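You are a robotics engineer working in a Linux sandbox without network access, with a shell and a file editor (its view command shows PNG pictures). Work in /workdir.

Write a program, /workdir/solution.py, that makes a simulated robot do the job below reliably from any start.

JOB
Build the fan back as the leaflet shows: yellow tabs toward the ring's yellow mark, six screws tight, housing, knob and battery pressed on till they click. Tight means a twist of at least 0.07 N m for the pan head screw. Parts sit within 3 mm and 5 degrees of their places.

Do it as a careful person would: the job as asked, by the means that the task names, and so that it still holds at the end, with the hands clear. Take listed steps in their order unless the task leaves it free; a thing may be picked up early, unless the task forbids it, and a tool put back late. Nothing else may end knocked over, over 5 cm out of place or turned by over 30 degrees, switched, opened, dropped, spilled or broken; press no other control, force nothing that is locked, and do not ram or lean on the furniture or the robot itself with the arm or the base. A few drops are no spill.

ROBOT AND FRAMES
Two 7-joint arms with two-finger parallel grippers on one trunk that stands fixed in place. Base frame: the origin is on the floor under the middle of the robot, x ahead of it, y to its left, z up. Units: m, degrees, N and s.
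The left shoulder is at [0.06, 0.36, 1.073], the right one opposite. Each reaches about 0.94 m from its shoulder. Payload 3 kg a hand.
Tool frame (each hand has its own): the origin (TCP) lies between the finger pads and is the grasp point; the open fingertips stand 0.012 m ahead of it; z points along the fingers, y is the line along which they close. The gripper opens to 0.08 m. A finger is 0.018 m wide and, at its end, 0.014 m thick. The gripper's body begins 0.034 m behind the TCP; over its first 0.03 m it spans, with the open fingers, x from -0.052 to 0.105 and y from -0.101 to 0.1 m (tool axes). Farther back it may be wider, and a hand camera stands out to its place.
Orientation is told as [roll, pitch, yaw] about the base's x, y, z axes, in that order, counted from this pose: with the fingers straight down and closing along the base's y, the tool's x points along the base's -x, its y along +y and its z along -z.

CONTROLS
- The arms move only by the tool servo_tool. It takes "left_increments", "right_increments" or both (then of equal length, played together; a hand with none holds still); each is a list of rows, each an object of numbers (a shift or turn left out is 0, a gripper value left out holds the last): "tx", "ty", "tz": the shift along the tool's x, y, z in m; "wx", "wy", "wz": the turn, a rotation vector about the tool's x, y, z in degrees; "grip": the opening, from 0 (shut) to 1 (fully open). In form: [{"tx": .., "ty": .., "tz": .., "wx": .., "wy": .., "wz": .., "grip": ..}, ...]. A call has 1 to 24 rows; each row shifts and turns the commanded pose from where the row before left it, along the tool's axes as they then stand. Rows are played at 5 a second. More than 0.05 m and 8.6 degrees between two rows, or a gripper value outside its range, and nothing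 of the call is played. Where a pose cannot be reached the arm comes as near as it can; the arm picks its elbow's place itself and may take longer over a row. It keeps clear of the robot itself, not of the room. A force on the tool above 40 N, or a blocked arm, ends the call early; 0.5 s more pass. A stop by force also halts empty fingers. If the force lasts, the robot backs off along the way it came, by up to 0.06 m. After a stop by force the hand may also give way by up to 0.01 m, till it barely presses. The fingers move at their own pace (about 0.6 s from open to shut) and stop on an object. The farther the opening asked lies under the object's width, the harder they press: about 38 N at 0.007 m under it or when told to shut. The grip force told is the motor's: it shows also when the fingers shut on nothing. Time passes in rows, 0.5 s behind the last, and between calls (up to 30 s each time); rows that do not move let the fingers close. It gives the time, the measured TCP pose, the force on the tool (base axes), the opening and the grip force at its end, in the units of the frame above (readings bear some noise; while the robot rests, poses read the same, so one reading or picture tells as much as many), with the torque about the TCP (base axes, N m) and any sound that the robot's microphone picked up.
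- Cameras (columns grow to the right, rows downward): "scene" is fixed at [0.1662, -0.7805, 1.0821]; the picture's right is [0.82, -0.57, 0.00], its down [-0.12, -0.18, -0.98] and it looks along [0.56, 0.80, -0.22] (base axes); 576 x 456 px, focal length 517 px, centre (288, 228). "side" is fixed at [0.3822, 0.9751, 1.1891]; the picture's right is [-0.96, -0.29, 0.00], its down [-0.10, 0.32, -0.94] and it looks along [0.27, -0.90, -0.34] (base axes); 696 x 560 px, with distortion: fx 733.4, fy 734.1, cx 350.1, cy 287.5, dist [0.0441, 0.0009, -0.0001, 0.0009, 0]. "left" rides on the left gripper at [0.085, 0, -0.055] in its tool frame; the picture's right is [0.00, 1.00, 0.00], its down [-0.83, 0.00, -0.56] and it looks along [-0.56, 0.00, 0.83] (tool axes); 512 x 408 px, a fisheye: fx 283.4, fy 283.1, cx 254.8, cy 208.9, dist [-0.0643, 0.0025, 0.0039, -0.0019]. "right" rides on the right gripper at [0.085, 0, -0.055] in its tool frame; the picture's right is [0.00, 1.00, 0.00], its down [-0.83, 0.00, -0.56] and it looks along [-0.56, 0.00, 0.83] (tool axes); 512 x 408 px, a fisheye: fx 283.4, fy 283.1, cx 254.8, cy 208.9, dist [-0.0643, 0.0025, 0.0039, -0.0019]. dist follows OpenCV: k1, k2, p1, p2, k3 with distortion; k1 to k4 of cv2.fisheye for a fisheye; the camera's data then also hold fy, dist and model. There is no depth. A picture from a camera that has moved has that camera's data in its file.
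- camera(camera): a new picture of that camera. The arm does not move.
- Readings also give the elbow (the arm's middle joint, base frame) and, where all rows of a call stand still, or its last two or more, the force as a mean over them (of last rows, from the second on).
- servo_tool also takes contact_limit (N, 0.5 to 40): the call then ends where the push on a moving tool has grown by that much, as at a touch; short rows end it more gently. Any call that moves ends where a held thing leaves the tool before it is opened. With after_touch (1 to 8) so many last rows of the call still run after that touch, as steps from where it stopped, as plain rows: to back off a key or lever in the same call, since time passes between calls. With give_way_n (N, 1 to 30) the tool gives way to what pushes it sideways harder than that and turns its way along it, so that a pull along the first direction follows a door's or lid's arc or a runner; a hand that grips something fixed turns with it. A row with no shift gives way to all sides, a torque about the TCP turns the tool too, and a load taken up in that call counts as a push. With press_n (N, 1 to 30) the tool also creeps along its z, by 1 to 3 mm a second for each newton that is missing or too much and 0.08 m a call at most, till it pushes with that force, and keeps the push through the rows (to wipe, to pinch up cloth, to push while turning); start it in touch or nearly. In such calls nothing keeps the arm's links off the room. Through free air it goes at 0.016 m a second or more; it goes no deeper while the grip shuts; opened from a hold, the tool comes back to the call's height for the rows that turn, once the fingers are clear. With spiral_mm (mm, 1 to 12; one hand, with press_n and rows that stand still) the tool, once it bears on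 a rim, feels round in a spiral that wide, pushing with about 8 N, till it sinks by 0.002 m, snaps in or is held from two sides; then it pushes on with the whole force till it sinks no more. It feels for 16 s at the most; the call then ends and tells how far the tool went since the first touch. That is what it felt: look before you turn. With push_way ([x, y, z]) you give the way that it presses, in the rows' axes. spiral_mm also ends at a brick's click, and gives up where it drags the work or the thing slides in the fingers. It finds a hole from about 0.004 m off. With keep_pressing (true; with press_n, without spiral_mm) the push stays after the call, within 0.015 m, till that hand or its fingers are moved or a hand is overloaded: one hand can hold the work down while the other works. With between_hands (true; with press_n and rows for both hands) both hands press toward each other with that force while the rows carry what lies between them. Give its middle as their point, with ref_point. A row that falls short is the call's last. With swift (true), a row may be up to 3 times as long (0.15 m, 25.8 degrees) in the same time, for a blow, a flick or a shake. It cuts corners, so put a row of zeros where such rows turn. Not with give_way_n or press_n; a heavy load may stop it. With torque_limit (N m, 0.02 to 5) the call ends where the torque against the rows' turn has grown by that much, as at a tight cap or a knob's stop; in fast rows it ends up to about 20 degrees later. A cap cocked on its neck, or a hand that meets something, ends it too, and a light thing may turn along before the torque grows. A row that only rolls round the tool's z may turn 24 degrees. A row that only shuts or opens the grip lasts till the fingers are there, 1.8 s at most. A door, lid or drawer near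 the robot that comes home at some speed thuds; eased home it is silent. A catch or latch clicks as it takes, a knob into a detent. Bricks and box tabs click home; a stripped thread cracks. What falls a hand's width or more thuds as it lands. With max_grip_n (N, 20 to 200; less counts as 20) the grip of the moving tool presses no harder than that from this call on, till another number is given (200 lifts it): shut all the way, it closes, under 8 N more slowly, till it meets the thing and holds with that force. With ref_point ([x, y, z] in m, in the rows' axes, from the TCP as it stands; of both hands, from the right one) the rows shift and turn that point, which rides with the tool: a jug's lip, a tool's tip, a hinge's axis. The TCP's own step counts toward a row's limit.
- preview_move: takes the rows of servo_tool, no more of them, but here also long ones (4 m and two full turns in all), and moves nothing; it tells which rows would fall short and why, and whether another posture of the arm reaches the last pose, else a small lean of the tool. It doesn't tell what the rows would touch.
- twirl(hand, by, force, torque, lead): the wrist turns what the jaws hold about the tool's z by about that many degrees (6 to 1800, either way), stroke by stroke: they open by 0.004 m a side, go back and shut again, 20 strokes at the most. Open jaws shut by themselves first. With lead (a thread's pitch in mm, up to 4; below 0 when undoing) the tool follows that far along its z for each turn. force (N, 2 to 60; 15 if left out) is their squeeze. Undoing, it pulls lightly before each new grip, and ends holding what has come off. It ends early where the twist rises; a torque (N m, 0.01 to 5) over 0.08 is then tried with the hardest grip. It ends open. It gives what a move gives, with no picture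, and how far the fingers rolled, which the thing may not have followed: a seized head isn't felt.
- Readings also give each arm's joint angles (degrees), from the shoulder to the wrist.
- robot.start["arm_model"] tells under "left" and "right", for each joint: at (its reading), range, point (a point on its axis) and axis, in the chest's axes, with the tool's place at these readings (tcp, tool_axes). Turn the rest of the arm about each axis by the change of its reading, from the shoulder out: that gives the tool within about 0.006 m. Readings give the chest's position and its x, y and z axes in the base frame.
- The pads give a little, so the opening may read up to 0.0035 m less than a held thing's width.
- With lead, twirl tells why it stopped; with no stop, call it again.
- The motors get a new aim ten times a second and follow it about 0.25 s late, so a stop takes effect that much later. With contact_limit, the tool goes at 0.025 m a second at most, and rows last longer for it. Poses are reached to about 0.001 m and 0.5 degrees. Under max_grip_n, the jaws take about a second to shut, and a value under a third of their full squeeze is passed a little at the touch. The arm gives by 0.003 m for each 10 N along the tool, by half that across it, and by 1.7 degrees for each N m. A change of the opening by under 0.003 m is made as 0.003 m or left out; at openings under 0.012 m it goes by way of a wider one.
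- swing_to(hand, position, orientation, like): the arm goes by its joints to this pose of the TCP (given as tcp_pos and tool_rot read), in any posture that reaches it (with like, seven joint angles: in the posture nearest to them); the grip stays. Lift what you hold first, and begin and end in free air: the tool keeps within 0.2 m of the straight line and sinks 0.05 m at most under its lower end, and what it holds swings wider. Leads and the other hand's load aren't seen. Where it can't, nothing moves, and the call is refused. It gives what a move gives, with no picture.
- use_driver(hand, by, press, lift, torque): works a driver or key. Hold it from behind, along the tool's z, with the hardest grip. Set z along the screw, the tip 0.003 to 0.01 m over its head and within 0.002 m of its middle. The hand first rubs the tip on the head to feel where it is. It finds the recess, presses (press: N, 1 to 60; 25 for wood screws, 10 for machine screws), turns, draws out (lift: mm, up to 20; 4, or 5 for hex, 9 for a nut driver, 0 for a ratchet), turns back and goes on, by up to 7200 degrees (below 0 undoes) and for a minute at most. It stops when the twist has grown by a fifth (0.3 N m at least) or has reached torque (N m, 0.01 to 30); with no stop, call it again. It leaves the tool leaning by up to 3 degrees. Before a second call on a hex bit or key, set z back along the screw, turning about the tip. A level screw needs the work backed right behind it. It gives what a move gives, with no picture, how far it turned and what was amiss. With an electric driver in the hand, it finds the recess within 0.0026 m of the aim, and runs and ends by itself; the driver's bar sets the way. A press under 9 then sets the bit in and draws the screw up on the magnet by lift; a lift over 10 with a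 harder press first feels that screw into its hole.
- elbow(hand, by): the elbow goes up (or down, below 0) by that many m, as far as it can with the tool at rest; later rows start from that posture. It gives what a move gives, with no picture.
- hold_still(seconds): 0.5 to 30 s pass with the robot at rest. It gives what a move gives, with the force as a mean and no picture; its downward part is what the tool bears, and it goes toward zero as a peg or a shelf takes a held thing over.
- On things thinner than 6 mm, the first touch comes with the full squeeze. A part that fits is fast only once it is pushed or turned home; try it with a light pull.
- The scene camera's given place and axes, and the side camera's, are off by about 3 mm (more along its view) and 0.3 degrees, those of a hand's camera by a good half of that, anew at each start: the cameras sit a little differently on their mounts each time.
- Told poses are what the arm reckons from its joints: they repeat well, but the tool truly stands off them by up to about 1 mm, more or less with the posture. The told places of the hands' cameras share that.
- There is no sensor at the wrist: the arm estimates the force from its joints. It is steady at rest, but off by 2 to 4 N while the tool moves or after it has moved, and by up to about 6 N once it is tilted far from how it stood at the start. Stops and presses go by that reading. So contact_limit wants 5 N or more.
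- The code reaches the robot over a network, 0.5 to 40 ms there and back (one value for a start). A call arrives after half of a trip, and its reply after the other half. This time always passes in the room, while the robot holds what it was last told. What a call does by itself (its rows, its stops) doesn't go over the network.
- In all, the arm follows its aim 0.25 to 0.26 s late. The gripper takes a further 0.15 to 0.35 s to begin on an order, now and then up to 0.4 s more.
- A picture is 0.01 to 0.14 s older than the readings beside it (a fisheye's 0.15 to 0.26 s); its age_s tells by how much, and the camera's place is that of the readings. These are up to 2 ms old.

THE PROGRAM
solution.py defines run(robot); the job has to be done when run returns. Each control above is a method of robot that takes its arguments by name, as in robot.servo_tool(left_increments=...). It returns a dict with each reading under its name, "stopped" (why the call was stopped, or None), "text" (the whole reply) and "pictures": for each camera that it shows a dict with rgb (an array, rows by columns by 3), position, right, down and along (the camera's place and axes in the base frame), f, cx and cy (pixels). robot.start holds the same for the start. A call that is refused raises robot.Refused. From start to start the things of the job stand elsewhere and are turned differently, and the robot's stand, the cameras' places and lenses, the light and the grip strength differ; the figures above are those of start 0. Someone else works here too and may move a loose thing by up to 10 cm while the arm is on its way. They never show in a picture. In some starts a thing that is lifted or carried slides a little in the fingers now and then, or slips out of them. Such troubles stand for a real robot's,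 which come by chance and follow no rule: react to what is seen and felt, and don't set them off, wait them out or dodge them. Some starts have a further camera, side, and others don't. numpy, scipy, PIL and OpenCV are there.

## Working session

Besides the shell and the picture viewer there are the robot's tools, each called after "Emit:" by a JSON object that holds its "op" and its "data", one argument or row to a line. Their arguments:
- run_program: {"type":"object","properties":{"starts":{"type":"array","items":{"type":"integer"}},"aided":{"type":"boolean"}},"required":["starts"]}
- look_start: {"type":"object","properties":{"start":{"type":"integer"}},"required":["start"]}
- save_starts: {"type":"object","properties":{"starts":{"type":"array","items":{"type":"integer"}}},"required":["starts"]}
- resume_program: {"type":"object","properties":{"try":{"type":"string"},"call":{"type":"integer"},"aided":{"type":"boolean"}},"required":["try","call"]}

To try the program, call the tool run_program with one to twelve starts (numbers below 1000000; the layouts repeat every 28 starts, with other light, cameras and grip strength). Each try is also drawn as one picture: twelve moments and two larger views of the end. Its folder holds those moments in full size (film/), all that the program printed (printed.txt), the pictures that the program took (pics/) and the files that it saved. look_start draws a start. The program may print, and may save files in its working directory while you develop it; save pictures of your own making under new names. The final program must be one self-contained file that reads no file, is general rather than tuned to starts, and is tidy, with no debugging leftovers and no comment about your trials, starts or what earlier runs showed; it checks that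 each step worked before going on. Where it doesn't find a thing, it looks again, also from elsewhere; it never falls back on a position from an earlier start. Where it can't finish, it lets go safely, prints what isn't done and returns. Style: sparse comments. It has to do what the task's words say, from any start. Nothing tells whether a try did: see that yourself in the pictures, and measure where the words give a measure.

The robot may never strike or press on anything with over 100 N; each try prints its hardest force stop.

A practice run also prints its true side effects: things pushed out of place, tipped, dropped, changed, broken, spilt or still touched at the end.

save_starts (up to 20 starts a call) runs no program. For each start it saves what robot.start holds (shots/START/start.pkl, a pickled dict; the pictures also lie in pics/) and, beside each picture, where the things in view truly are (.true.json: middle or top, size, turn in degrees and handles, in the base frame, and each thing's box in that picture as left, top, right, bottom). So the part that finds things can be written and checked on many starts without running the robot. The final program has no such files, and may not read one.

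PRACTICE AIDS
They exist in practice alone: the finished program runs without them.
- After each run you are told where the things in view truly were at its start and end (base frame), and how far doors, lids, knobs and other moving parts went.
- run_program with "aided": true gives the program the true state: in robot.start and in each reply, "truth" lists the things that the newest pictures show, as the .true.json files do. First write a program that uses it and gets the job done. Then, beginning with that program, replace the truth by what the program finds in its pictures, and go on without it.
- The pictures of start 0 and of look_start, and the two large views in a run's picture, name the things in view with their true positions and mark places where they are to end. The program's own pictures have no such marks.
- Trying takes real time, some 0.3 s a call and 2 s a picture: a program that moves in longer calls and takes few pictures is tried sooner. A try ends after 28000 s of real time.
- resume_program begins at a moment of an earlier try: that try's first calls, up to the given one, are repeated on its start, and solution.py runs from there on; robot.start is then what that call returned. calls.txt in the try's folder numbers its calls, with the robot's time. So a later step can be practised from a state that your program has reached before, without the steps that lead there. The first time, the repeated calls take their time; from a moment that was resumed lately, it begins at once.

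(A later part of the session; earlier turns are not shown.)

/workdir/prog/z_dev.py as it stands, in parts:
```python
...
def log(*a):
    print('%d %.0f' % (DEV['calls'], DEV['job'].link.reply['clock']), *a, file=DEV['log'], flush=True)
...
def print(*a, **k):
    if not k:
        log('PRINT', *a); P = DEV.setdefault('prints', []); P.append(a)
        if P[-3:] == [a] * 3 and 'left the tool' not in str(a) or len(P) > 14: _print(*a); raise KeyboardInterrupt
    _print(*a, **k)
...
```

```bash
cd /workdir && cat > t70.py <<'E'
import glob,re,collections
R=[]
for f in sorted(glob.glob('runs/0[45]*/log.txt')):
    cur=None; step=''; plan=''
    for l in open(f):
        w=l.split()
        if len(w)<3: continue
        if w[2]=='STEP': step=l.split('STEP ')[1].strip()
        if w[2]=='plan': plan=w[3]
        if w[2] in('STEP','plan','PRINT','see','brought') and cur:
            cur['end']=l.strip()[:80] if w[2]=='PRINT' else ''; R.append(cur); cur=None
        t=re.search(r'tilt (\d+)',l); t=int(t.group(1)) if t else -1
        if w[2]=='brought' and plan in('standing','lying'): cur=dict(f=f[5:18],c=w[0],plan=plan,step=step,t0=t,d=[])
        if w[2] in('sunk','felt') and cur: cur['d'].append((w[2][0],float(w[5].strip(']')),t))
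for kind,sel in (('block',lambda r:r['plan']=='lying'),('ring',lambda r:r['plan']=='standing' and '0.0919' in r['step']),('handle',lambda r:r['plan']=='standing' and '0.0723' in r['step'])):
    S=[r for r in R if sel(r)]
    print(kind,len(S),sorted(collections.Counter(len(r['d']) for r in S).items()))
    print('  t0',sorted(collections.Counter(r['t0'] for r in S).items()))
    for r in S:
        if len(r['d'])>=9: print('  ',r['f'],r['c'],'t0',r['t0'],len(r['d']),' '.join('%s%d'%('f'*(k=='f'),t) for k,h,t in r['d'][::2]),'last',r['d'][-1],r['end'][-30:])
E
python3 t70.py | cut -c1-200
```

```text
block 864 [(0, 1), (1, 622), (2, 74), (3, 45), (4, 23), (5, 21), (6, 23), (7, 11), (8, 7), (9, 2), (10, 5), (11, 6), (12, 5), (13, 3), (14, 4), (16, 3), (17, 1), (19, 1), (20, 1), (21, 1), (24, 1), (2
  t0 [(0, 21), (1, 106), (2, 198), (3, 114), (4, 23), (5, 1), (8, 2), (10, 1), (38, 1), (64, 1), (67, 2), (68, 1), (75, 1), (76, 4), (77, 13), (78, 35), (79, 141), (80, 112), (81, 42), (82, 18), (83, 
   040_start149/ 362 t0 2 10 2 2 3 3 3 last ('s', -0.9, 4) 
   040_start152/ 358 t0 0 12 0 0 1 1 1 1 last ('s', -0.4, 1) 
   040_start154/ 441 t0 1 11 1 1 1 1 1 1 last ('s', -1.0, 1) 
   040_start156/ 104 t0 4 27 4 4 4 4 4 5 5 5 5 5 6 6 6 6 last ('s', -1.5, 6) 
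   040_start156/ 481 t0 2 11 2 2 2 2 3 3 last ('s', -1.3, 3) 
   040_start160/ 289 t0 3 21 3 4 4 4 5 5 5 5 6 6 6 last ('s', -1.0, 6) 
   040_start161/ 398 t0 3 13 3 3 4 4 4 5 5 last ('s', -1.1, 5) 
   044_start176/ 569 t0 4 27 5 5 6 7 9 9 11 11 13 14 15 16 17 48 last ('s', -1.0, 48) 
   044_start190/ 137 t0 1 14 1 1 1 1 2 2 2 last ('s', -0.9, 2) 
   044_start190/ 305 t0 2 10 2 3 4 4 4 last ('s', -1.0, 4) 
   048_start198/ 132 t0 2 16 2 2 2 2 2 2 2 2 last ('s', -2.1, 2) 
   048_start202/ 293 t0 2 12 2 2 2 2 2 2 last ('s', -0.6, 3) 
   048_start205/ 224 t0 4 14 4 4 4 5 5 5 5 last ('s', -1.2, 6) 
   048_start210/ 133 t0 2 11 2 2 2 2 2 2 last ('s', -1.7, 2) 
   048_start211/ 264 t0 4 14 4 4 5 5 5 6 6 last ('s', -0.9, 6) 
   048_start211/ 441 t0 1 11 2 1 1 1 1 1 last ('s', -1.0, 1) 
   048_start214/ 327 t0 2 16 2 3 3 3 3 3 4 4 last ('s', -1.1, 5) 
   049_start232/ 511 t0 1 17 1 1 1 1 1 0 0 0 2 last ('s', -1.9, 2) 
   049_start233/ 360 t0 2 9 2 2 2 2 1 last ('s', -1.8, 1) 
   049_start238/ 152 t0 3 12 3 3 4 4 4 5 last ('s', -1.0, 5) 
   049_start238/ 237 t0 2 11 3 3 3 4 4 4 last ('s', -1.3, 4) 
   049_start238/ 543 t0 2 12 2 2 2 2 2 2 last ('s', -1.6, 2) 
   049_start240/ 211 t0 2 10 1 2 2 2 2 last ('s', -1.3, 2) 
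   049_start243/ 608 t0 2 20 2 2 3 3 3 3 4 4 4 4 last ('s', -1.1, 4) 
   049_start243/ 730 t0 2 24 2 3 3 3 3 3 4 4 4 4 4 4 last ('s', -1.1, 4) 
   049_start244/ 284 t0 2 44 2 2 2 2 2 2 2 2 2 2 2 2 3 3 2 3 3 2 2 2 2 3 last ('s', -1.1, 3) 
   049_start247/ 573 t0 2 14 2 2 2 2 2 2 2 last ('s', -1.2, 2) 
   049_start247/ 1204 t0 3 27 3 3 3 3 4 4 4 4 4 5 5 5 5 5 last ('s', -1.2, 5) 
   052_start252/ 476 t0 2 10 2 2 2 2 3 last ('s', -1.4, 3) 
   053_start300/ 116 t0 4 19 4 3 4 4 4 4 4 4 4 4 last ('s', -1.2, 4) 
   053_start300/ 1099 t0 2 9 2 3 3 3 3 last ('s', -1.5, 3) 
   053_start304/ 430 t0 3 10 3 3 3 3 f2 last ('s', -1.9, 2) 
   053_start306/ 415 t0 2 12 2 3 3 3 4 4 last ('s', -1.1, 4) 
   054_start316/ 1368 t0 3 13 3 3 3 3 4 4 4 last ('s', -1.1, 4) 
   054_start322/ 94 t0 0 11 0 1 1 1 1 1 last ('s', -1.3, 1) 
   054_start328/ 99 t0 1 16 1 1 1 1 1 1 1 1 last ('s', -1.3, 1) 
   054_start333/ 496 t0 2 13 3 3 3 3 3 3 3 last ('s', -1.1, 3) 
ring 296 [(0, 1), (1, 173), (2, 19), (3, 54), (4, 12), (5, 13), (6, 9), (7, 3), (8, 3), (9, 3), (10, 1), (15, 1), (17, 1), (43, 1), (45, 2)]
  t0 [(0, 30), (1, 61), (2, 50), (3, 50), (4, 53), (5, 38), (6, 11), (7, 3)]
   044_start193/ 709 t0 1 10 0 0 0 0 f0 last ('s', -1.7, 0) 
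   044_start195/ 839 t0 1 17 1 1 0 0 1 1 1 2 0 last ('s', -1.3, 0) 
   049_start239/ 914 t0 2 9 2 2 2 2 0 last ('s', -1.0, 0) 
   053_start280/ 891 t0 5 43 5 5 5 5 5 6 6 6 6 7 7 7 7 9 9 10 12 13 14 16 16 19 last ('s', -4.5, 19) crew went down beside its hole
   053_start280/ 1144 t0 4 15 2 1 1 1 1 1 1 0 last ('s', -2.5, 0) 
   053_start288/ 566 t0 5 9 4 4 3 2 0 last ('s', -1.2, 0) 
   053_start304/ 648 t0 1 45 3 8 12 14 16 16 17 18 19 18 16 17 17 17 17 16 16 16 16 16 16 15 15 last ('s', 8.8, 15) rew does not go into its place
   053_start305/ 441 t0 5 9 5 5 5 5 0 last ('s', -0.7, 0) 
   054_start316/ 755 t0 0 45 0 1 1 1 1 1 1 1 1 2 2 2 2 2 2 2 2 2 2 3 3 3 3 last ('s', 8.3, 3) rew does not go into its place
handle 149 [(1, 50), (2, 10), (3, 24), (4, 12), (5, 13), (6, 7), (7, 5), (8, 3), (9, 3), (10, 3), (11, 4), (12, 3), (13, 1), (14, 1), (15, 3), (18, 1), (37, 1), (45, 4), (47, 1)]
  t0 [(0, 12), (1, 22), (2, 25), (3, 22), (4, 38), (5, 19), (6, 7), (7, 3), (25, 1)]
   040_start142/ 835 t0 1 15 1 1 1 1 1 1 1 0 last ('s', -2.4, 0) 
   040_start149/ 1102 t0 4 45 4 4 4 5 6 6 6 7 8 8 8 8 8 9 9 9 13 13 14 16 18 20 22 last ('s', -0.5, 22) 
   040_start154/ 1002 t0 2 10 1 1 1 1 1 last ('s', -2.1, 0) 
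   040_start156/ 1237 t0 5 11 5 4 4 4 3 1 last ('s', -2.4, 1) 
   040_start164/ 897 t0 4 13 4 3 3 3 3 3 0 last ('s', -2.9, 0) 
   044_start171/ 863 t0 2 11 2 2 2 2 2 0 last ('s', -1.6, 0) 
   044_start181/ 1073 t0 2 15 2 3 3 5 5 5 5 0 last ('s', -3.4, 0) crew went down beside its hole
   044_start193/ 871 t0 7 12 7 7 7 7 7 f0 last ('s', -2.0, 0) 
   044_start195/ 1020 t0 1 9 1 1 1 1 0 last ('s', -2.8, 0) 
   048_start205/ 1178 t0 5 12 5 5 5 5 6 6 last ('s', -1.7, 0) 
   048_start214/ 840 t0 6 12 6 6 5 5 5 5 last ('s', -1.8, 0) 
   048_start220/ 1174 t0 2 9 2 1 1 1 0 last ('s', -1.8, 0) 
   049_start232/ 909 t0 2 14 2 2 1 1 1 1 1 last ('s', -1.8, 0) 
   049_start233/ 1009 t0 4 37 5 7 8 9 9 9 9 12 12 12 13 14 17 18 21 22 23 27 67 last ('s', -1.7, 67) 
   049_start244/ 876 t0 6 15 6 6 6 6 6 6 6 0 last ('s', -1.7, 0) 
   053_start288/ 834 t0 1 11 0 0 0 0 0 0 last ('s', -3.0, 0) 
   053_start288/ 1122 t0 1 10 1 1 1 1 1 last ('s', -2.9, 0) 
   053_start289/ 1327 t0 3 45 3 3 4 4 4 4 4 4 4 5 5 5 5 6 6 6 7 7 7 7 7 8 8 last ('s', 9.9, 8) rew does not go into its place
   053_start289/ 1548 t0 2 45 2 2 2 2 2 2 2 3 3 4 4 5 5 5 6 7 7 9 9 11 11 13 13 last ('s', 8.7, 13) rew does not go into its place
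   053_start289/ 1802 t0 2 47 3 3 3 3 3 4 4 4 4 4 5 6 6 6 8 8 9 9 12 12 12 f12 12 4 last ('s', -3.1, 4) 
   053_start295/ 861 t0 3 10 3 3 3 4 4 last ('s', -2.0, 0) 
   053_start298/ 851 t0 6 9 6 5 5 5 0 last ('s', -2.6, 0) 
   053_start300/ 862 t0 3 11 3 3 3 3 3 0 last ('s', -2.8, 0) 
   053_start307/ 1020 t0 25 45 25 25 25 24 24 24 24 24 24 24 24 23 23 23 23 23 23 23 23 23 23 22 22 last ('s', 6.9, 22) rew does not go into its place
   054_start308/ 983 t0 4 18 6 9 10 11 13 15 17 21 f59 last ('s', -1.5, 66) 
```

```bash
cd /workdir && cat prog/b_view.py && sed -n 1,400p prog/b_wsight.py
```

```text
LENS = pose((0.085, 0, -0.055), turn((0, -34.22, 0)) @ turn((0, 0, 90)))


class View:
    """A picture from a hand's fisheye camera."""

    def __init__(self, picture, opening, lens_shift):
        self.rgb = np.ascontiguousarray(picture['rgb']).astype(np.float32)
        self.axes = Rotation.from_matrix(np.array([picture[k] for k in ('right', 'down', 'along')]).T).as_matrix()
        self.tool, self.opening = pose(picture['position'], self.axes) @ inverse(LENS), opening
        self.eye = apply(self.tool, LENS[:3, 3] + lens_shift)
        self.focal = np.array([picture['f'], picture['fy']])
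        self.centre = np.array([picture['cx'], picture['cy']]) - 0.5
        self.bend = np.array([*picture['dist'][3::-1], 1.0])
        self.log = np.log(cv2.GaussianBlur(self.rgb, (0, 0), 0.7) + 14)
        self.daylight = np.median(self.log[-8:, 200:312])

    def pixel(self, points):
        seen = (points - self.eye) @ self.axes
        radius = np.hypot(seen[..., 0], seen[..., 1]) + 1e-12
        angle = np.minimum(np.arctan2(radius, seen[..., 2]), 1.5)
        scale = angle * np.polyval(self.bend, angle ** 2) / radius
        return seen[..., :2] * scale[..., None] * self.focal + self.centre

    def ray(self, pixels):
        offset = (pixels - self.centre) / self.focal
        angle = radius = length(offset) + 1e-12
        for _ in range(8):
            angle = radius / np.polyval(self.bend, np.minimum(angle, 1.5) ** 2)
        across = offset * (np.sin(angle) / radius)[..., None]
        return np.concatenate([across, np.cos(angle)[..., None]], -1) @ self.axes.T

    def point(self, pixels, height):
        ray = self.ray(pixels)
        return self.eye + ray * ((height - self.eye[2]) / ray[..., 2])[..., None]

    def frames(self, pixels, border=3):
        inside = np.all((pixels >= border) & (pixels < np.array(self.rgb.shape[1::-1]) - border), -1)
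        return inside & (length((pixels - self.centre) / self.focal) < 0.95)

    def blank(self, mask, corners):
        cv2.fillConvexPoly(mask, cv2.convexHull(self.pixel(corners).astype(np.int32)), 0)

    @cached_property
    def open_pixels(self):
        """1 where the picture shows the room, 0 where it shows the hand itself or nothing."""
        pixels = np.dstack(np.meshgrid(*map(np.arange, self.rgb.shape[1::-1])))
        mask = self.frames(pixels).astype(np.uint8)
        mask[(self.ray(pixels) @ self.tool[:3, :3]) @ (0.36, 0, 0.93) < 0] = 0
        for solid in finger_solids(self.opening):
            self.blank(mask, apply(self.tool, solid.points))
        return cv2.erode(mask, np.ones((7, 7), np.uint8)).astype(np.float32)

    @cached_property
    def colours(self):
        red, blue = self.log[..., 0] - self.log[..., 1], self.log[..., 2] - self.log[..., 1]
        light = self.log.mean(2) - self.daylight
        tests = {'blue': (blue > 0.19) & (red < -0.15), 'mat': red < -0.36, 'orange': red > 0.33,
                 'yellow': blue < -0.66, 'wood': (blue < -0.2) & (red > 0), 'pale': light > -0.12, 'grey': red < 9}
        label = np.argmax(list(tests.values()), 0)
        return {name: (label == i) * self.open_pixels for i, name in enumerate(tests)}

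    def sample(self, image, points):
        return cv2.remap(image, self.pixel(points).astype(np.float32), None, cv2.INTER_LINEAR)


def edge_points(view, ends, inside, spacing):
    """Points along edges, with their normals in the picture, which point towards `inside`."""
    span = np.cumsum(np.append(0, np.minimum(length(np.diff(view.pixel(ends), axis=1))[:, 0], 500) + 1e-9))
    at = np.arange(spacing / 2, span[-1], spacing)
    index = np.searchsorted(span, at) - 1
    along = ends[index, 1] - ends[index, 0]
    points = ends[index, 0] + along * ((at - span[index]) / np.diff(span)[index])[:, None]
    pixels = view.pixel(points)
    normals = (view.pixel(points + along * 0.01) - pixels)[:, ::-1] * (1, -1)
    inward = np.sum(normals * (view.pixel(points + (inside - points) * 0.01) - pixels), 1)
    return points, normals * (np.sign(inward) / length(normals))[:, None]


def visible_outline(view, solids, frame, others, spacing=3.0):
    """Points, normals and tones of the part of an outline that the view should show."""
    eye = apply(inverse(frame), view.eye)
    pieces = []
    for number, solid in enumerate(solids):
        if solid.tone is not None:
            inside = apply(frame, solid.points.mean(0))
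            points, normals = edge_points(view, apply(frame, solid.outline(eye)), inside, spacing)
            pieces.append(np.hstack([points, normals, np.tile([*solid.tone, number], (len(points), 1))]))
    found = np.vstack(pieces)
    found = found[view.frames(view.pixel(found[:, :3]), 4)]
    column, row = view.pixel(found[:, :3]).astype(int).T
    found = found[view.open_pixels[row, column] > 0]
    for group, place in [(solids, frame)] + [(other.solids, other.pose) for other in others]:
        points, eye = apply(inverse(place), found[:, :3]), apply(inverse(place), view.eye)
        hidden = np.zeros(len(found), bool)
        for number, solid in enumerate(group):
            if solid.opaque:
                hidden |= solid.hides(points, eye, 0.0002) & (found[:, 8] != number) if place is frame \
                    else solid.hides(points, eye, -0.001)
        found = found[~hidden]
    return found[:, :3], found[:, 3:5], found[:, 5:8]


def edge_strength(view, points, normals, tones, reach, step):
    """From 0 to 1, how much of an edge there is at each step along each normal."""
    offsets = np.arange(-reach, reach + 1) * step
    line = view.pixel(points)[:, None] + normals[:, None] * offsets[:, None]
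    colour = sum(cv2.remap(view.rgb, (line + side * normals[:, None, ::-1] * (1, -1)).astype(np.float32), None,
                           cv2.INTER_LINEAR, borderMode=cv2.BORDER_REPLICATE) for side in (-1, 0, 1)) / 3
    level = ndimage.gaussian_filter1d(colour, 2.5 / step, 1) + 14
    rise = ndimage.gaussian_filter1d(colour, 0.7 / step, 1, order=1) / step / level
    grey = rise.mean(2)
    either = np.sqrt(grey ** 2 + 3 * np.sum((rise - grey[..., None]) ** 2, 2))
    signed = np.maximum(np.einsum('ijk,ik->ij', rise, tones), 0)
    strength = np.where(tones.any(1)[:, None], signed, either) * level.mean(2)
    return strength / (ndimage.maximum_filter1d(strength, int(5 / step) | 1, 1) + 0.04 * level.mean(2))


def align(outline, frame, views, motions, pivot=(0, 0, 0)):
    """Moves a frame by up to each of the motions (shift, turn) until its outline lies on edges."""
    motions = np.array(motions, float)
    count, rounds = {2: (25, 4), 3: (15, 4), 4: (9, 4), 6: (5, 7)}[len(motions)]
    trials = np.array(list(product(np.linspace(-1, 1, count), repeat=len(motions))), np.float32)
    trials = trials[length(trials) < 1.6]
    for _ in range(rounds):
        centre, score, total = apply(frame, pivot), np.zeros(len(trials)), 0
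        for view in views:
            points, normals, tones = outline(view, frame)
            if len(points) < 6:
                continue
            points, normals, tones = (a[::len(a) // 400 + 1] for a in (points, normals, tones))
            moves = motions[:, None, :3] + np.cross(np.radians(motions[:, None, 3:]), points - centre)
            rates = np.sum((view.pixel(points + moves * 0.01) - view.pixel(points)) * normals, 2) * 100
            widest = np.abs(rates).sum(0).max()
            step = np.clip(widest / 30, 0.12, 1.0)
            reach = int((widest + 6) / step)
            strength = edge_strength(view, points, normals, tones, reach, step)
            blur = np.median(length(rates.T)) / count / step
            strength = ndimage.gaussian_filter1d(strength, max(0.6 * blur, 0.01), 1)
            score += strength[np.arange(len(points)), np.rint(trials @ rates / step).astype(int) + reach].sum(1)
            total += len(points)
        if not total:
            return frame, 0.0
        move = trials[np.argmax(score / total - 0.002 * length(trials) ** 2)] @ motions
        frame = shifted(swivelled(frame, centre, move[3:]), move[:3])
        motions = motions / min(count / 3.3, 3.3)
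    return frame, score.max() / total


def sliding(shift, yaw=0):
    return [(shift, 0, 0, 0, 0, 0), (0, shift, 0, 0, 0, 0)] + [(0, 0, 0, 0, 0, yaw)] * bool(yaw)


def fit(solids, frame, views, motions, others=(), pivot=(0, 0, 0), radius=np.inf):
    """Aligns the part of a thing's outline that lies within the radius of its pivot."""
    def outline(view, trial):
        found = visible_outline(view, solids, trial, others, 3.0 if np.isinf(radius) else 1.0)
        return [column[length(found[0] - apply(trial, pivot)) < radius] for column in found]
    return align(outline, frame, views, motions, pivot)


PAD_EDGES = np.array([[(9.9, 40.5, 8.8), (9.9, 48.5, 8.8)], [(9.9, 49.2, 7.9), (9.9, 49.2, -5.1)],
                      [(9.9, 47.3, -6.9), (9.9, 40.0, -14.6)], [(9.9, 38.5, -15.3), (9.9, 33.5, -15.3)]]) / 1000
PAD_MIDDLE = np.array((9, 41, -3)) / 1000


def lens_shift(view):
    """How far a camera sits from its told place, from where it shows the pads of the open fingers."""
    def pads(_, tool):
        found = [edge_points(view, apply(tool, PAD_EDGES * side), apply(tool, PAD_MIDDLE * side), 1.5)
                 for side in ((1, 1, 1), (1, -1, 1))]
        points, normals = map(np.vstack, zip(*found))
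        return points, normals, np.tile(DARK, (len(points), 1))
    axes = view.tool[:3, :3]
    motions = [(*axes @ shift, 0, 0, 0) for shift in [(0, .007, 0), (.004, 0, .0055), (-.008, 0, .006)]]
    return (view.tool - align(pads, view.tool, [view], motions)[0])[:3, 3] @ axes


def plane_points(centre, half, cell, height):
    x, y = (centre[i] + np.arange(-int(half[i] / cell), int(half[i] / cell) + 1) * cell for i in (0, 1))
    return np.stack(np.meshgrid(x, y, [height]), -1)[:, :, 0].astype(np.float32)


def shadow(view, corners, points):
    """The polygon that a solid covers in a horizontal grid, in sixteenths of a cell."""
    drop = np.maximum(view.eye[2] - corners[:, 2], 0.01)
    cast = view.eye + (corners - view.eye) * ((view.eye[2] - points[0, 0, 2]) / drop)[:, None]
    cell = points[0, 1, 0] - points[0, 0, 0]
    return cv2.convexHull(np.rint((cast - points[0, 0])[:, :2] / cell * 16).astype(np.int32))


def unhidden(view, points, others):
    """1 at the points of a horizontal grid that none of the others hides."""
    clear = np.ones(points.shape[:2], np.uint8)
    for thing in others:
        frame = thing.pose
        for solid in thing.solids:
            corners = apply(frame, solid.points)
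            if corners[:, 2].max() > points[0, 0, 2] - 0.002:
                corners[:, 2] = np.maximum(corners[:, 2], points[0, 0, 2] - 0.003)
                cv2.fillConvexPoly(clear, shadow(view, corners, points), 0, shift=4)
    return clear


def votes(views, points, colour, others):
    """For each point, how many views show that colour, the mat, and anything at all."""
    return sum(view.sample(np.dstack([view.colours[colour], view.colours['mat'], view.open_pixels]), points)
               * unhidden(view, points, others)[..., None] for view in views)


def off_mat(views, points, others):
    """Where the views show neither the mat nor one of the others, specks aside."""
    _, mat, seen = np.moveaxis(votes(views, points, 'mat', others), 2, 0)
    return ndimage.binary_opening(mat < 0.4 * seen, np.ones((5, 5)))


def backdrop(points, foreign, behind):
    """Wedges that cover what stands at the back of the mat, such as the leaflet."""
    wedges = []
    for line, taken in zip(points[::3], foreign[::3] & (points[::3, :, 0] > behind)):
        if taken.any():
            x, y, _ = line[taken.argmax()]
            wedges.append(Solid([(x + back, y + side, BENCH + up) for side in (-0.02, 0.02)
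                                 for back, up in ((-0.005, 0), (0.17, 0.27), (0.2, 0.27), (0.2, 0))]))
    return wedges


# The colours of each kind's cross-sections, by their height in mm.
CUES = {
    'block': [(12, 'blue')], 'full stand': [(62, 'wood'), (135, 'orange'), (160, 'yellow'), (212, 'orange')],
    'ring': [(20, 'grey'), (27.4, 'yellow')],
    'guard': [(66, 'yellow'), (66, 'grey')], 'housing': [(14, 'grey')], 'battery': [(16, 'grey'), (38, 'grey')],
    'handle': [(1.5, 'grey'), (39, 'grey')], 'knob': [(10, 'orange')],
}


def likely_poses(kind, views, centre, half, floor, others, count=4):
    """The best matches of a kind's cross-sections with the colours seen."""
    cell, yaws = 0.003, np.arange(0, 360, 10 if kind != 'knob' else 360)
    radius = radius_of(SHAPES[kind]) + 0.012
    scores = 0
    for height, colour in CUES[kind]:
        points = plane_points(centre, half, cell, floor + height / 1000)
        seen = votes(views, points, colour, others)
        seen = seen[..., 0] / (seen @ np.float32([0.7, 1.7, 0.3]) + 0.1)
        patch = plane_points((0, 0), (radius, radius), cell, height / 1000)
        inside = np.any([solid.distance(patch) < 0 for solid in SHAPES[kind]
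                         if solid.tone and (solid.tone == YELLOW) == (colour == 'yellow')], 0)
        border = ndimage.binary_dilation(inside, iterations=3) & ~inside
        pattern = (inside / inside.sum() - border / border.sum()).astype(np.float32)
        middle = (len(pattern) // 2,) * 2
        scores += np.array([cv2.filter2D(seen, -1, cv2.warpAffine(
            pattern, cv2.getRotationMatrix2D(middle, -float(yaw), 1), pattern.shape)) for yaw in yaws])
    scores /= len(CUES[kind])
    for _ in range(count):
        k, row, column = np.unravel_index(scores.argmax(), scores.shape)
        yield flat([*points[row, column, :2], floor], yaws[k]), scores[k, row, column]
        scores[np.abs(wrap(yaws - yaws[k])) < 45, max(row - 6, 0):row + 7, max(column - 6, 0):column + 7] = -1


def best_views(views, point, count=4):
    seeing = [view for view in views if view.sample(view.open_pixels, point[None, None])[0, 0] > 0.5]
    return sorted(seeing, key=lambda view: length(view.eye - point))[:count]


def find(kind, views, centre, half, floor, others):
    """The pose of a thing of that kind in the region."""
    solids, results = SHAPES[kind], []
    for frame, match in likely_poses(kind, views, centre, half, floor, others):
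        if match > (0.3 if kind in PARTS else 0.2):
            for shift in (max(0.01, radius_of(solids) / 10), 0.006):
                frame, score = fit(solids, frame, best_views(views, frame[:3, 3]), sliding(shift, 7), others)
            results.append((score + 0.3 * match, score, match, frame))
    if results:
        _, score, match, frame = max(results, key=lambda result: result[0])
        note('find', kind, [np.round(r[1:3], 2).tolist() for r in results])
        if score > (0.45 if kind in ('guard', 'ring') else 0.53):
            return frame
    return NOWHERE


def unexplained(kind, views, centre, half, cell, others):
    """A grid in space, how surely something of the kind's colour is at each point, and its height over the others."""
    grid = np.array([plane_points(centre, half, cell, height) for height in np.arange(BENCH, BENCH + 0.17, cell)])
    colour = CUES[kind][0][1]
    alike = [thing for thing in others if colour == 'grey' or thing.kind in ('driver', 'stand', 'backdrop')]
    total = 0
    for view in views:
        free, colours = view.open_pixels.copy(), view.colours
        for thing in alike:
            for solid in thing.solids[thing.kind in ('jig', 'guard'):]:
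                view.blank(free, apply(thing.pose, solid.points))
        free = cv2.erode(free, np.ones((5, 5)))
        like = ndimage.grey_opening(colours[colour], 4)
        unlike = colours['mat'] + colours['wood'] if colour == 'grey' else 1 - like
        total += view.sample(np.dstack([like * free, unlike * free]), grid.reshape(-1, *grid.shape[2:]))
    relief = Relief(others)
    heights = grid[..., 2] - relief.layers[1][tuple(np.moveaxis(relief.cells(grid[0]), -1, 0))]
    return grid, (total[..., 0] / (total @ (1, 4) + 1)).reshape(heights.shape) * (heights >= 0), heights


def stray_spots(kind, views, centre, half, others):
    """Up to three places where something of the kind's colour lies that is none of the others."""
    grid, filled, heights = unexplained(kind, views, centre, half, 0.005, others)
    amount = ndimage.grey_opening((filled * (heights < (0.1 if kind == 'guard' else 0.02))).max(0), 2) ** 3
    for _ in range(3):
        smooth = ndimage.gaussian_filter(amount, 1 if kind == 'knob' else 3)
        if smooth.max() > 0.08:
            peak = grid[0].reshape(-1, 3)[smooth.argmax()]
            near = amount * (length(grid[0] - peak) < min(1.8 * radius_of(SHAPES[kind]), 0.13))
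            yield np.average(grid.reshape(-1, 3), 0, (near * filled ** 3).ravel())
            amount -= near


def fill_poses(kind, grid, filled, random):
    """For each attitude, the poses in which the kind best fills what is filled in the grid."""
    solids = [solid for solid in SHAPES[kind] if kind != 'guard' or solid.tone == YELLOW]
    middle = np.array({'guard': (-0.08, 0, 0.065), 'handle': (-0.011, 0, 0.023)}.get(kind, middle_of(kind)))
    cell = grid[1, 0, 0, 2] - grid[0, 0, 0, 2]
    probes = random.uniform(-1, 1, (40000, 3)) * min(radius_of(solids) + 0.012, 0.07)
    depth = np.min([solid.distance(probes + middle) for solid in solids], 0)
    probes = np.vstack([probes[(-0.006 < depth) & (depth < 0)][:150], probes[(0.002 < depth) & (depth < 0.009)][:150]])
    weights = np.append(np.ones(len(probes) - 150), np.full(150, -0.4))
    for axes in (RESTS[name][:3, :3] for name in attitudes(kind)):
        yaws = random.uniform(0, 360, (3000, 1))
        offsets = random.choice(probes[:-150], (3000, 1)) @ axes.T @ turn(-yaws * UP)
        trials = np.hstack([random.choice(grid[filled > 0.7 * filled.max()], 3000) - offsets[:, 0], yaws])
        for spread in 0.75 ** np.arange(10):
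            trials = random.normal(trials, spread * np.array((0.008, 0.008, 0.008, 10)))
            points = probes @ axes.T @ turn(-trials[:, 3:] * UP) + trials[:, None, :3]
            scores = weights @ ndimage.map_coordinates(filled, ((points - grid[0, 0, 0]) / cell).T[::-1], order=1)
            trials = np.tile(trials[np.argsort(-scores)[:25]], (20, 1))
        leans = (0, -11, 11) if kind == 'guard' else (0,)
        for yaw, *lean in product(range(0, 360, 90 if kind == 'knob' else 180), leans, leans, [0]):
            yield flat(trials[0, :3], trials[0, 3] + yaw) @ pose(axes=turn(lean) @ axes) @ pose(-middle)


def find_stray(kind, views, close_ups, spot, others, random):
    """The pose of a part that lies near the spot in any attitude."""
    solids, relief, results = SHAPES[kind], Relief(others), [(0, NOWHERE)]
    motions = np.diag((0.006, 0.006, 0.006, 10, 10, 10))
    grid, filled, _ = unexplained(kind, views + close_ups * 2, spot, (radius_of(solids) + 0.03,) * 2, 0.002, others)
    for frame in fill_poses(kind, grid, filled, random) if filled.any() else ():
        for allowed, doubt in ((motions[[0, 1, 2, 5]], 0.45), (motions, 0.49)):
            frame = fit(solids, frame, close_ups, allowed, others, middle_of(kind))[0]
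            score = np.mean([fit(solids, frame, [view], sliding(0.002), others)[1] for view in close_ups])
            count = sum(len(visible_outline(view, solids, frame, others)[0]) for view in close_ups)
            points = apply(frame, shape_points(kind))
            if score > doubt + 0.03 and relief.gaps(points)[3] < 0.008 and points[:, 2].min() > BENCH - 0.005:
                results.append(((score - doubt) * count ** (1 if kind == 'knob' else 0.3), settled(kind, frame)))
                note('fallen', kind, frame, score, count, results[-1][0])
    return max(results, key=lambda result: result[0])[1]


def label_is_reversed(view, battery):
    """The battery's taller and bluer line of lettering belongs on its +y half."""
    top = view.sample(view.rgb, apply(battery, plane_points((0, 0), (0.02, 0.018), 0.0003, 0.044)))
    ink = ndimage.white_tophat(top, (1, 21, 1)).mean(1)
    halves = np.array_split(ink - np.percentile(ink, 15, 0) + 1e-6, 2)
    return np.argmax([half[:, 2].sum() / half[:, 1].max() for half in halves]) == 0


def rose_with_bit(before, after):
    """Whether what lies on both sides of the driver's tip has moved with the hand between two views."""
    def texture(view, tool):
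        light = view.sample(view.log.mean(2), apply(pose(tool[:3, 3], turn(UP * tool_angles(tool)[2])), points))
        return (light - cv2.GaussianBlur(light, (0, 0), 4)).ravel()
    points = np.vstack([plane_points((0.008, side), (0.016, 0.012), 0.001, -0.196) for side in (-0.02, 0.02)])
    textures = [texture(before, before.tool), texture(after, after.tool), texture(after, before.tool)]
    _, moved, stayed = np.corrcoef(textures)[0]
    note('likeness', moved.round(2), stayed.round(2))
    return moved > stayed


def metal_map(view, points, support, others):
    """How grey each point looks against what it lies on (the mat if support is None), and where that shows."""
    cell = points[0, 1, 0] - points[0, 0, 0]
    clear = unhidden(view, points, others)
    if support is not None:
        fittings = [solid for solid in support.solids[1:] if solid.tone != DARK]
        clear &= unhidden(view, points, [Thing(support.kind, support.pose, fittings)])
        corners = apply(support.pose, shape_points('ring') if support.kind == 'ring' else support.solids[0].points)
        top = shadow(view, corners[corners[:, 2] > top_of(support) - 0.005], points)
        clear &= cv2.fillConvexPoly(np.zeros_like(clear), top, 1, shift=4)
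    clear = cv2.erode(clear, np.ones((int(0.0024 / cell) + 2 | 1,) * 2, np.uint8)) > 0
    clear &= view.sample(view.open_pixels, points) > 0.99
    rgb = view.sample(view.rgb, points) + 3
    if support is not None and support.kind in ('guard', 'ring') and clear.any():
        pale = ndimage.grey_opening(rgb.min(2) - np.ptp(rgb, axis=2), int(0.0012 / cell) | 1)
        usual = max(np.percentile(pale[clear], 75), 0.12 * np.exp(view.daylight))
        return np.clip(pale / usual - 1, 0, 0.85) * clear, clear
    colour = 'mat' if support is None else 'blue' if support.kind == 'block' else 'wood'
    ground = clear & (view.sample(view.colours[colour], points) > 0.9)
    if ground.sum() < 50:
        return np.zeros(clear.shape, np.float32), ground
    tint = rgb / rgb.sum(2, keepdims=True)
    usual = np.median(tint[ground], 0)
    return np.clip((tint - usual) @ (1 / 3 - usual) / np.sum((1 / 3 - usual) ** 2), 0, 0.85) * clear, clear


def top_of(support):
    return BENCH if support is None else support.place[2] + support.solids[0].points[:, 2].max()


def screw_spots(views, centre, half, support, others):
    """Places where the views show a speck of metal, the clearest first."""
    points = plane_points(centre, half, 0.001, top_of(support) + 0.003)
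    metal, weight = 0, 1e-6
    for view in views:
        grey, clear = metal_map(view, points, support, others)
        worth = clear * (view.eye[2] - BENCH) ** 2 / length(points - view.eye) ** 5 / 20
        metal, weight = metal + cv2.GaussianBlur(grey, (0, 0), 1.5) * worth, weight + worth
    metal = metal / (weight + 0.05)
    labels, _ = ndimage.label(metal > 0.33)
    spots = []
    for number, area in enumerate(ndimage.find_objects(labels), 1):
        amount = metal[area] * (labels[area] == number)
        if amount.sum() > 12 and max(amount.shape) < 42:
            spots.append((amount.sum(), np.tensordot(amount, points[area], 2) / amount.sum()))
    note('spots', [int(s[0]) for s in spots])
    return [spot for _, spot in sorted(spots, key=lambda item: -item[0])]


def fit_screw(view, spot, support, others, likely='lying screw'):
    """The pose of a screw near the spot, and how well it matches."""
    floor = top_of(support)
    points = plane_points(spot, (0.03, 0.03), 0.0003, floor + 0.003)
    metal, clear = metal_map(view, points, support, others)
    clear &= ~ndimage.maximum_filter(ndimage.minimum_filter(metal > 0.35, 40), 70)
    nearby = cv2.GaussianBlur(metal * clear, (0, 0), 9) * np.exp(-(length(points - spot) / 0.025) ** 2)
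    if nearby.max() < 0.12:
        return None, 0.0
    middle = np.append(points.reshape(-1, 3)[nearby.argmax(), :2], floor)
    clear &= length(points - middle) < 0.018

    def placed(x, build):
        return build(middle + (x[0] / 1000, x[1] / 1000, 0), *np.multiply(x[2:], 10))

    def mismatch(x, build=lying_screw):
        drawn = np.zeros(metal.shape, np.uint8)
        for solid in SHAPES['screw']:
            corners = np.maximum(apply(placed(x, build), solid.points), (-np.inf, -np.inf, floor))
            cv2.fillConvexPoly(drawn, shadow(view, corners, points), 255, cv2.LINE_AA, 4)
        drawn = cv2.GaussianBlur(drawn.astype(np.float32), (0, 0), 1.5)
        if not drawn[clear].any():
            return 0.0
        return -np.corrcoef(drawn[clear], metal[clear])[0, 1] * (drawn[clear].sum() / drawn.sum()) ** 0.3

    x, y, heading = min(([*turn(UP * yaw)[:2, 0], yaw / 10] for yaw in range(0, 360, 15)), key=mismatch)
    starts = [([x, y, heading], lying_screw, 0), ([x * 4, y * 4, heading + 18], lying_screw, 0),
              ([0, 0], inverted_screw, 0)]
    if support is not None and support.kind == 'block':
        offsets = (apply(support.pose, np.array(BLOCK_HOLES) / 1000) - middle)[:, :2] * 1000
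        starts += [(offset, standing_screw, 0.04) for offset in offsets if length(offset) < 14]
    results = []
    for start, build, bonus in starts:
        result = minimize(mismatch, start, (build,), 'Nelder-Mead', options={
            'initial_simplex': np.vstack([start, start + np.eye(len(start))]), 'xatol': 0.03, 'fatol': 1e-3})
        if build is not standing_screw or length(result.x - start) < 6:
            results.append((placed(start if build is standing_screw else result.x, build), bonus - result.fun))
    note('screw fit', [round(r[1], 2) for r in results])
    return max(results, key=lambda result: result[1] + 0.03 * (attitude('screw', result[0]) == likely))
```

```bash
cd /workdir && cat lib.py && cat pv.py && cat prog/d_plan.py | sed -n 1,125p; ./lg 054_start316 735 960 | cut -c1-120 | awk 'NR<16 || NR>50'
```

```text
import glob, pickle, time, sys
_src = ''.join(open(f).read() for f in sorted(glob.glob('/workdir/prog/[a-y]_*.py')))
open('/workdir/v/whole.py', 'w').write(_src)
exec(compile(_src, '/workdir/v/whole.py', 'exec'))
def view_of(o, side=None, shift=np.zeros(3)):
    side = side or [k for k in o['pictures']][0]
    v = View(o['pictures'][side], o.get('opening', .08), o.get('shift', shift[side] if isinstance(shift, dict) else shift)); v.side = side
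    return v
NAMES = {'control housing': 'housing', 'domed wire guard': 'guard', 'electric cross screwdriver': 'driver', 'pan head screw': 'screw', 'ribbed speed knob': 'knob', 'short carry handle': 'handle', 'small battery': 'battery', 'rim ring': 'ring'}
def truths(P):
    d = {}
    for o in P:
        for t in o['truth']:
            if t['name'] in NAMES: d[(t['name'], tuple(t['centre']))] = t
    out = {}
    for t in d.values(): out.setdefault(NAMES[t['name']], []).append(t)
    return out
SURVEYS = sorted(glob.glob('/workdir/runs/0[12][09]_*/survey.pkl'))
def tile(ims, cols, out='/workdir/v/a.png'):
    h = max(i.shape[0] for i in ims); w = max(i.shape[1] for i in ims)
    ims = [cv2.copyMakeBorder(i, 0, h - i.shape[0], 0, w - i.shape[1], 0) for i in ims]
    while len(ims) % cols: ims.append(ims[0] * 0)
    cv2.imwrite(out, np.vstack([np.hstack(ims[i:i + cols]) for i in range(0, len(ims), cols)]))
def overlay(v, px, size=380, label='', pad=12):
    lo, hi = px.min(0) - pad, px.max(0) + pad; c = (lo + hi) / 2; s = size / (hi - lo).max()
    M = np.array([[s, 0, size / 2 - s * c[0]], [0, s, size / 2 - s * c[1]]])
    im = cv2.warpAffine((255 * (v.rgb[:, :, ::-1] / 255) ** .75).astype(np.uint8), M, (size, size), flags=cv2.INTER_CUBIC)
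    for p in (px - c) * s + size / 2: cv2.circle(im, (int(p[0] * 16), int(p[1] * 16)), 10, (0, 0, 255), -1, cv2.LINE_AA, 4)
    cv2.putText(im, label, (3, 14), 0, .45, (255, 0, 255), 1)
    return im
NOTES = []
def note(*a): NOTES.append(a)

exec(''.join(open('/workdir/prog/z_dev.py').read().split('def restore')[1].split('def note')[0].join(['def restore',''])))
def load_views(d):
    V=pickle.load(open(glob.glob(f'/workdir/runs/{d}/views.pkl')[-1],'rb'))
    for v in V:
        for p in v['pictures'].values(): p['rgb']=cv2.imdecode(p['rgb'],1)
    sh=shifts(d.split('start')[1])
    for v in V: v['shift']=sh[list(v['pictures'])[0]]
    return V
@lru_cache
def shifts(n):
    for f in sorted(glob.glob(f'/workdir/runs/*_start{n}/log.txt')):
        if open(f).read(4000).count('find ring'):
            V=pickle.load(open(f.replace('log.txt','views.pkl'),'rb'))[:4]
            for v in V:
                for p in v['pictures'].values(): p['rgb']=cv2.imdecode(p['rgb'],1)
            return {list(v['pictures'])[0]:lens_shift(view_of({**v,'shift':np.zeros(3)})) for v in V}
def load_states(d): return pickle.load(open(sorted(glob.glob(f'/workdir/runs/{d}/states.pkl'))[-1],'rb'))
def job_of(s):
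    import types
    J=Job(types.SimpleNamespace(start=s['start'])); restore(J,s); return J
def dec(v):
    v=dict(v); v['pictures']={k:{**p,'rgb':cv2.imdecode(p['rgb'],1)} for k,p in v['pictures'].items()}; return view_of(v)
# pv.py RUN view,view,... [cols] [scale]: whole pictures
from lib import *
V=load_views(sys.argv[1]); ims=[]
s=float(sys.argv[4]) if len(sys.argv)>4 else 1
for k in map(int,sys.argv[2].split(',')):
    v=view_of(V[k]); im=(255*(v.rgb[:,:,::-1]/255)**.75).astype(np.uint8).copy()
    im=cv2.resize(im,None,fx=s,fy=s,interpolation=cv2.INTER_AREA)
    cv2.putText(im,str(k),(3,14),0,.5,(255,0,255),1); ims.append(im)
tile(ims,int(sys.argv[3]) if len(sys.argv)>3 else 2)


# `before` and `after` are the tool's pose in the thing's frame before and after the fingers shut.
Grasp = namedtuple('Grasp', 'before after widths opening cost')
Plan = namedtuple('Plan', 'cost hand grasp goal')
NO_PLAN = Plan(np.inf, None, None, None)


def pinch(point, yaw, pitch):
    """The tool's pose over the point, which is in mm, with the lowest edge of the fingers at its height."""
    lean = np.radians(abs(pitch))
    return pose((point + UP * (12.5 * np.cos(lean) + 9 * np.sin(lean))) / 1000, tool_axes(yaw, pitch))


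def grasps(point, yaws, pitches, width, opening, cost=0.0, lean=25):
    widths = width / 1000 - 0.0035, width / 1000 + 0.002
    return [Grasp(tool, tool, widths, opening / 1000, cost + (pitch / lean) ** 2)
            for yaw, pitch in product(yaws, pitches) for tool in [pinch(point, yaw, pitch)]]


def head_grasps():
    """Grasps on a standing screw, as deep as the rim of its hole allows."""
    for aside, pitch in product((-4.5, 0, 4.5), (-30, -22, -15, -9, 0, 9, 15, 22, 30)):
        sine = np.sin(np.radians(pitch))
        height = max(11, 9.9 + 9 * abs(sine) + aside * sine)
        tool = pose(UP * height / 1000, tool_axes(0, pitch)) @ pose((-aside / 1000, 0, -0.0125))
        for yaw in range(0, 360, 15) if height < 13.5 else ():
            yield Grasp(flat((0, 0, 0), yaw) @ tool, tool, (0.005, 0.01), 0.02,
                        abs(aside) / 20 + (pitch / 24) ** 2 + (height - 11) / 8)


GRASPS = {
    'guard': grasps((0, 0, 60), (0, 180), (-20, -10, 0, 10, 20), 36, 60, lean=15)
    + grasps((0, 0, 60), (90, 270), (-20, -10, 0, 10, 20), 44, 66, lean=15),
    'handle': [grasp for y in (0, -20, 20) for grasp in grasps(
        (-11, y, 27), (90, 270), (-32, -22, -12, 0, 12, 22, 32, 42), 12, 32, abs(y) / 20)],
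    'housing': grasps((-8, 0, 7), (0, 180), (-30, -20, -10, 0, 10, 20, 30), 55, 74, lean=12)
    + grasps((21, 0, 25), (90, 270), (-24, -12, 0, 12, 24), 64.3, 72, 0.8, 12),
    'knob': [grasp._replace(before=flat((0, 0, 0), yaw) @ grasp.before) for yaw in range(0, 360, 15)
             for grasp in grasps((0, 0, 3), (0,), (-30, -20, -10, 0, 10, 20, 30, 40), 23, 40, lean=12)],
    'battery': grasps((0, 0, 20), (0, 180), (-30, -20, -10, 0, 10, 20, 30, 40), 50.5, 70, lean=12)
    + grasps((0, 0, 20), (90, 270), (-30, -20, -10, 0, 10, 20, 30, 40), 64.5, 80, 0.5, 12),
    'driver': grasps((0, 0, 181), (0, 180), (-30,), 42, 76, -1.4),
    'standing screw': list(head_grasps()),
    'lying screw': [Grasp(*[inverse(lying_screw(0)) @ pinch((-5.7, 0, 0), 180, 45)] * 2, (0.0065, 0.0095), 0.02, 0)],
}

# Where a thing at rest may be held to shift it: between two points (mm), with the hand's yaw, by how much
# the hand may be askew and rolled, and the width between the pads.
HOLDS = {
    'guard': [((0, 0, 66), (0, 0, 70), 0, 8, 0, 36), ((0, 0, 66), (0, 0, 70), 90, 8, 0, 44)],
    'handle': [((-11, -35, 39), (-11, 35, 39), 90, 28, 28, 12)],
    'housing': [((-30, 0, 17), (30, 0, 17), 0, 10, 8, 55), ((21, -15, 30), (21, 15, 30), 90, 0, 0, 64)],
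    'knob': [((0, 0, 9), (0, 0, 14), 0, 90, 12, 23)],
    'battery': [((-20, 0, 36), (20, 0, 36), 0, 14, 10, 51), ((0, -14, 36), (0, 14, 36), 90, 8, 8, 65)],
    'lying screw': [((-2.5, 0, 4.4), (-2.5, 0, 4.4), 0, 90, 7, 6)],
    'inverted screw': [((0, 0, 4), (0, 0, 4), 0, 90, 7, 7)],
}
# Where a fallen part may be held: between two corners (mm), the axis along which the pads close, and the width.
FALLEN_HOLDS = {
    'handle': [((-11, y, 20), (-11, y, 22), 1, 12.4) for y in (-46, 46)],
    'housing': [((-46, 0, 5), (46, 0, 20), 1, 55), ((0, -22, 16.5), (42, 22, 16.5), 2, 33)],
    'knob': [((0, 0, 6), (0, 0, 12), axis, 23) for axis in (0, 1)],
    'battery': [((0, -17, 13), (0, 17, 32), 0, 64), ((-24, 0, 13), (24, 0, 32), 1, 50),
                ((-22, -15, 22), (22, 15, 22), 2, 44)],
}
HOLDS.update({
    name: [(*apply(RESTS[name], np.divide(corners, 1000)) * 1000, yaw_of(RESTS[name][:, axis:]) - 90, 4, 3, width)
           for *corners, axis, width in holds if abs(RESTS[name][2, axis]) < 0.5]
    for kind, holds in FALLEN_HOLDS.items() for name in attitudes(kind)[1:]})


@lru_cache
def passed_points(kind):
    """The points of a resting thing that the fingers have to pass on their way down."""
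    solids = SHAPES['guard'][2:3] if kind == 'guard' else SHAPES[kind.split()[-1]]
    points = apply(RESTS[kind], surface_points(solids, radius_of(solids) / 8 + 0.001))
    return np.vstack([points - UP * drop for drop in (0, 0.005, 0.01)])


def rough_grasp(kind, dice):
    """A grasp that only serves to shift a thing, drawn with twelve dice (-1 to 1); None if it would not hold."""
    first, last, yaw, askew, roll, width = HOLDS[kind][-int(dice[0] > 0)]
    point = (np.add(first, last) + np.subtract(last, first) * dice[9:]) / 2000
    yaw, askew, roll, pitch = yaw + 180 * (dice[1] > 0), askew * dice[2], roll * dice[3], 46 * dice[4]
    tool = pose(point, turn(UP * (yaw + askew)) @ turn((roll, 0, 0)) @ tool_axes(0, pitch))
    tool = tool @ pose((0.008 * dice[5], 0, -0.0075 + 0.003 * dice[6]))
    x, y, z = apply(inverse(tool), passed_points(kind)).T
    across, meets_palm = y[(np.abs(x) < 0.014) & (np.abs(y) < 0.065) & (z < 0.014)], z[x > -0.056].min() < -0.031
    opening = min(np.ptp(across) + 0.013 * 2.6 ** dice[7], 0.08)
    play = (opening - np.ptp(across)) / 2 - 0.0016
    tool = tool @ pose((0, (across.min() + across.max()) / 2 + play * dice[8], 0))
    lowest = apply(tool, finger_points(opening))[:, 2].min() - 0.0005
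    tool = shifted(tool, -UP * (lowest if 'screw' in kind else min(lowest - 0.002, 0)))
    x, y, z = apply(inverse(tool), point)
    margins = np.array([0.008 - abs(x), 0.011 - z, play * (1 - abs(dice[8]))])
    if margins.min() < 0 or meets_palm:
        return None
    cost = (2 * np.exp(-1000 * margins).sum() + (roll / 20) ** 2 + (y / (0.002 if 'handle' in kind else 0.01)) ** 2
            + (askew / 90) ** 2 * {'knob': 0, 'inverted screw': 0, 'lying screw': 2.5}.get(kind, 10))
    if kind == 'lying screw':
        after = inverse(lying_screw(0)) @ pinch((-2, 0, 0), yaw, pitch)
    elif kind == 'inverted screw':
        after = inverse(lying_screw(0)) @ pinch((-4, 0, 0), *((0, 45) if pitch < 10 else (180, -24)))
    else:
        after = pose(point, turn(UP * yaw) @ turn((roll * (kind == 'handle'), 0, 0)) @ tool_axes(0, pitch))
        after = inverse(RESTS[kind]) @ after @ pose((-x, 0, -z))
    if kind in PARTS or 'screw' in kind:
        cost += (pitch / 50) ** 2 + (length(point[:2]) / 0.035) ** 2
    else:
        cost += tipping(kind, after)[0]
    return Grasp(inverse(RESTS[kind]) @ tool, after, (width / 1000 - 0.004, width / 1000 + 0.012), opening, cost)


def tipping(fallen, tool):
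    """The cost of letting a fallen part go from that grasp so that it settles on a better side, and its pose then."""
    kind = fallen.split()[-1]
    frames = grounded(kind, PITCHED_TOOLS @ inverse(tool))
    ups = np.array([RESTS[name][2, :3] @ turn((0, 12 * (name == 'handle'), 0))
                    for name in attitudes(kind) if name != fallen])
    costs = (np.arccos(np.clip(frames[:, 2, :3] @ ups.T, -1, 1)) / 0.3) ** 2
    costs += 5 * np.maximum(RESTS[fallen][2, 2] + 1 - ups[:, 2], 0)
    costs = costs.min(1) + 99 * (apply(frames @ tool, HAND_PROFILE)[..., 2].min(1) < 0)
    return costs.min(), frames[costs.argmin()]

738 see block v79 .68 [-.7 .8 0] -.2 
738 see screw v79 1.00 [0 0 0] -.3 err [0 -.5 0] [.83 .78 .85 1]
743 gripped w 7.7 z 0 err [.2 -.2 0] 
750 see guard v80 .48 [-3.2 -.9 0] -.8 err [2.2 .5 0] yaw 1.3 
750 see guard v80 .48 [3.4 -1.8 0] 0 err [-1.1 2.3 0] yaw 1.3 
755 brought [.2 -.1 9.7] F [-1 1 -1] w 7.7 err [0 -.6 -.2] [0 9 -136]
756 sunk [.4 -.3 8.5] F [-1 1 -1] w 7.7 err [-.2 -.4 0] 
758 sunk [-.5 .2 8.6] F [0 0 -1] w 7.7 err [-.3 .1 -.1] 
760 sunk [.7 1.2 8.6] F [0 0 -2] w 7.7 err [-.5 .1 -.1] tilt 1 
762 sunk [-.6 -1.1 8.7] F [0 0 -2] w 7.7 err [-.2 -.6 -.2] tilt 1 
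764 sunk [1.5 .1 8.6] F [0 0 -1] w 7.7 err [-.3 .2 -.1] tilt 1 
766 sunk [-.2 1.4 8.5] F [0 0 -2] w 7.7 err [-.6 -.1 0] tilt 1 
768 sunk [-.2 -1 8.7] F [0 0 0] w 7.7 err [-.6 -.7 -.2] tilt 1 
770 sunk [-.9 -.7 8.6] F [0 0 -1] w 7.7 err [.1 0 -.1] tilt 1 
772 sunk [1.1 -1 8.4] F [0 1 -1] w 7.7 err [.1 .3 .1] tilt 1 
844 sunk [2.2 1.3 8.3] F [-1 0 -1] w 7.7 err [0 0 .2] tilt 3 
845 PRINT seat_screw: the screw does not go into its place
890 STEP seat_screw ((0.0919 -.0919 .0065) None)
890 plan lying screw [362.6 -137.7 751.8] right 8.1 detour [0 3 -163]
894 see screw v89 .90 [-1.3 0 0] 5.1 err [.3 -.3 -.5] tilt 80 [.9 .76 .53]
902 gripped w 17 z .1 err [6 3.4 .4] tilt 81
908 brought [-.2 -.1 8.2] F [-1 0 0] w 17 err [1.1 -6.9 .3] tilt 81 [0 3 90]
909 sunk [-.4 .1 .7] F [1 1 1] w 17 err [.3 -7.1 -.2] tilt 81 
911 plan lying screw [406 -450.2 751.8] right 1.8 direct [0 45 -90]
915 swung off [7 0 -7 0 1 0 0] .6
920 see screw v90 .95 [7.4 -12.1 0] -63.9 err [.5 .2 -.5] tilt 80 [.95 .79 .69]
920 plan lying screw [413.4 -462.3 751.8] right 4.7 detour [-1 17 -150]
924 swung off [-7 0 7 0 -1 0 0] .5
930 gripped w 7.8 z 0 err [.4 -.7 .2] tilt 81
936 brought [-.1 -.5 8.3] F [0 -1 1] w 7.8 err [.1 -.5 .2] tilt 81 [0 17 -90]
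937 sunk [0 -.5 .8] F [0 -1 1] w 7.8 err [0 -.5 .7] tilt 81 
939 plan lying screw [441 -470.2 751.8] right 1.8 direct [0 45 -90]
945 see screw v91 .97 [-.2 -1 0] .4 err [.2 .1 -.5] tilt 80 [.97 .79 .73]
952 gripped w 7.8 z -.2 err [.3 .1 -.3] tilt 80
957 swung off [-10 0 10 0 0 0 0] .5
958 swung off [-13 0 13 0 0 0 0] .8
```

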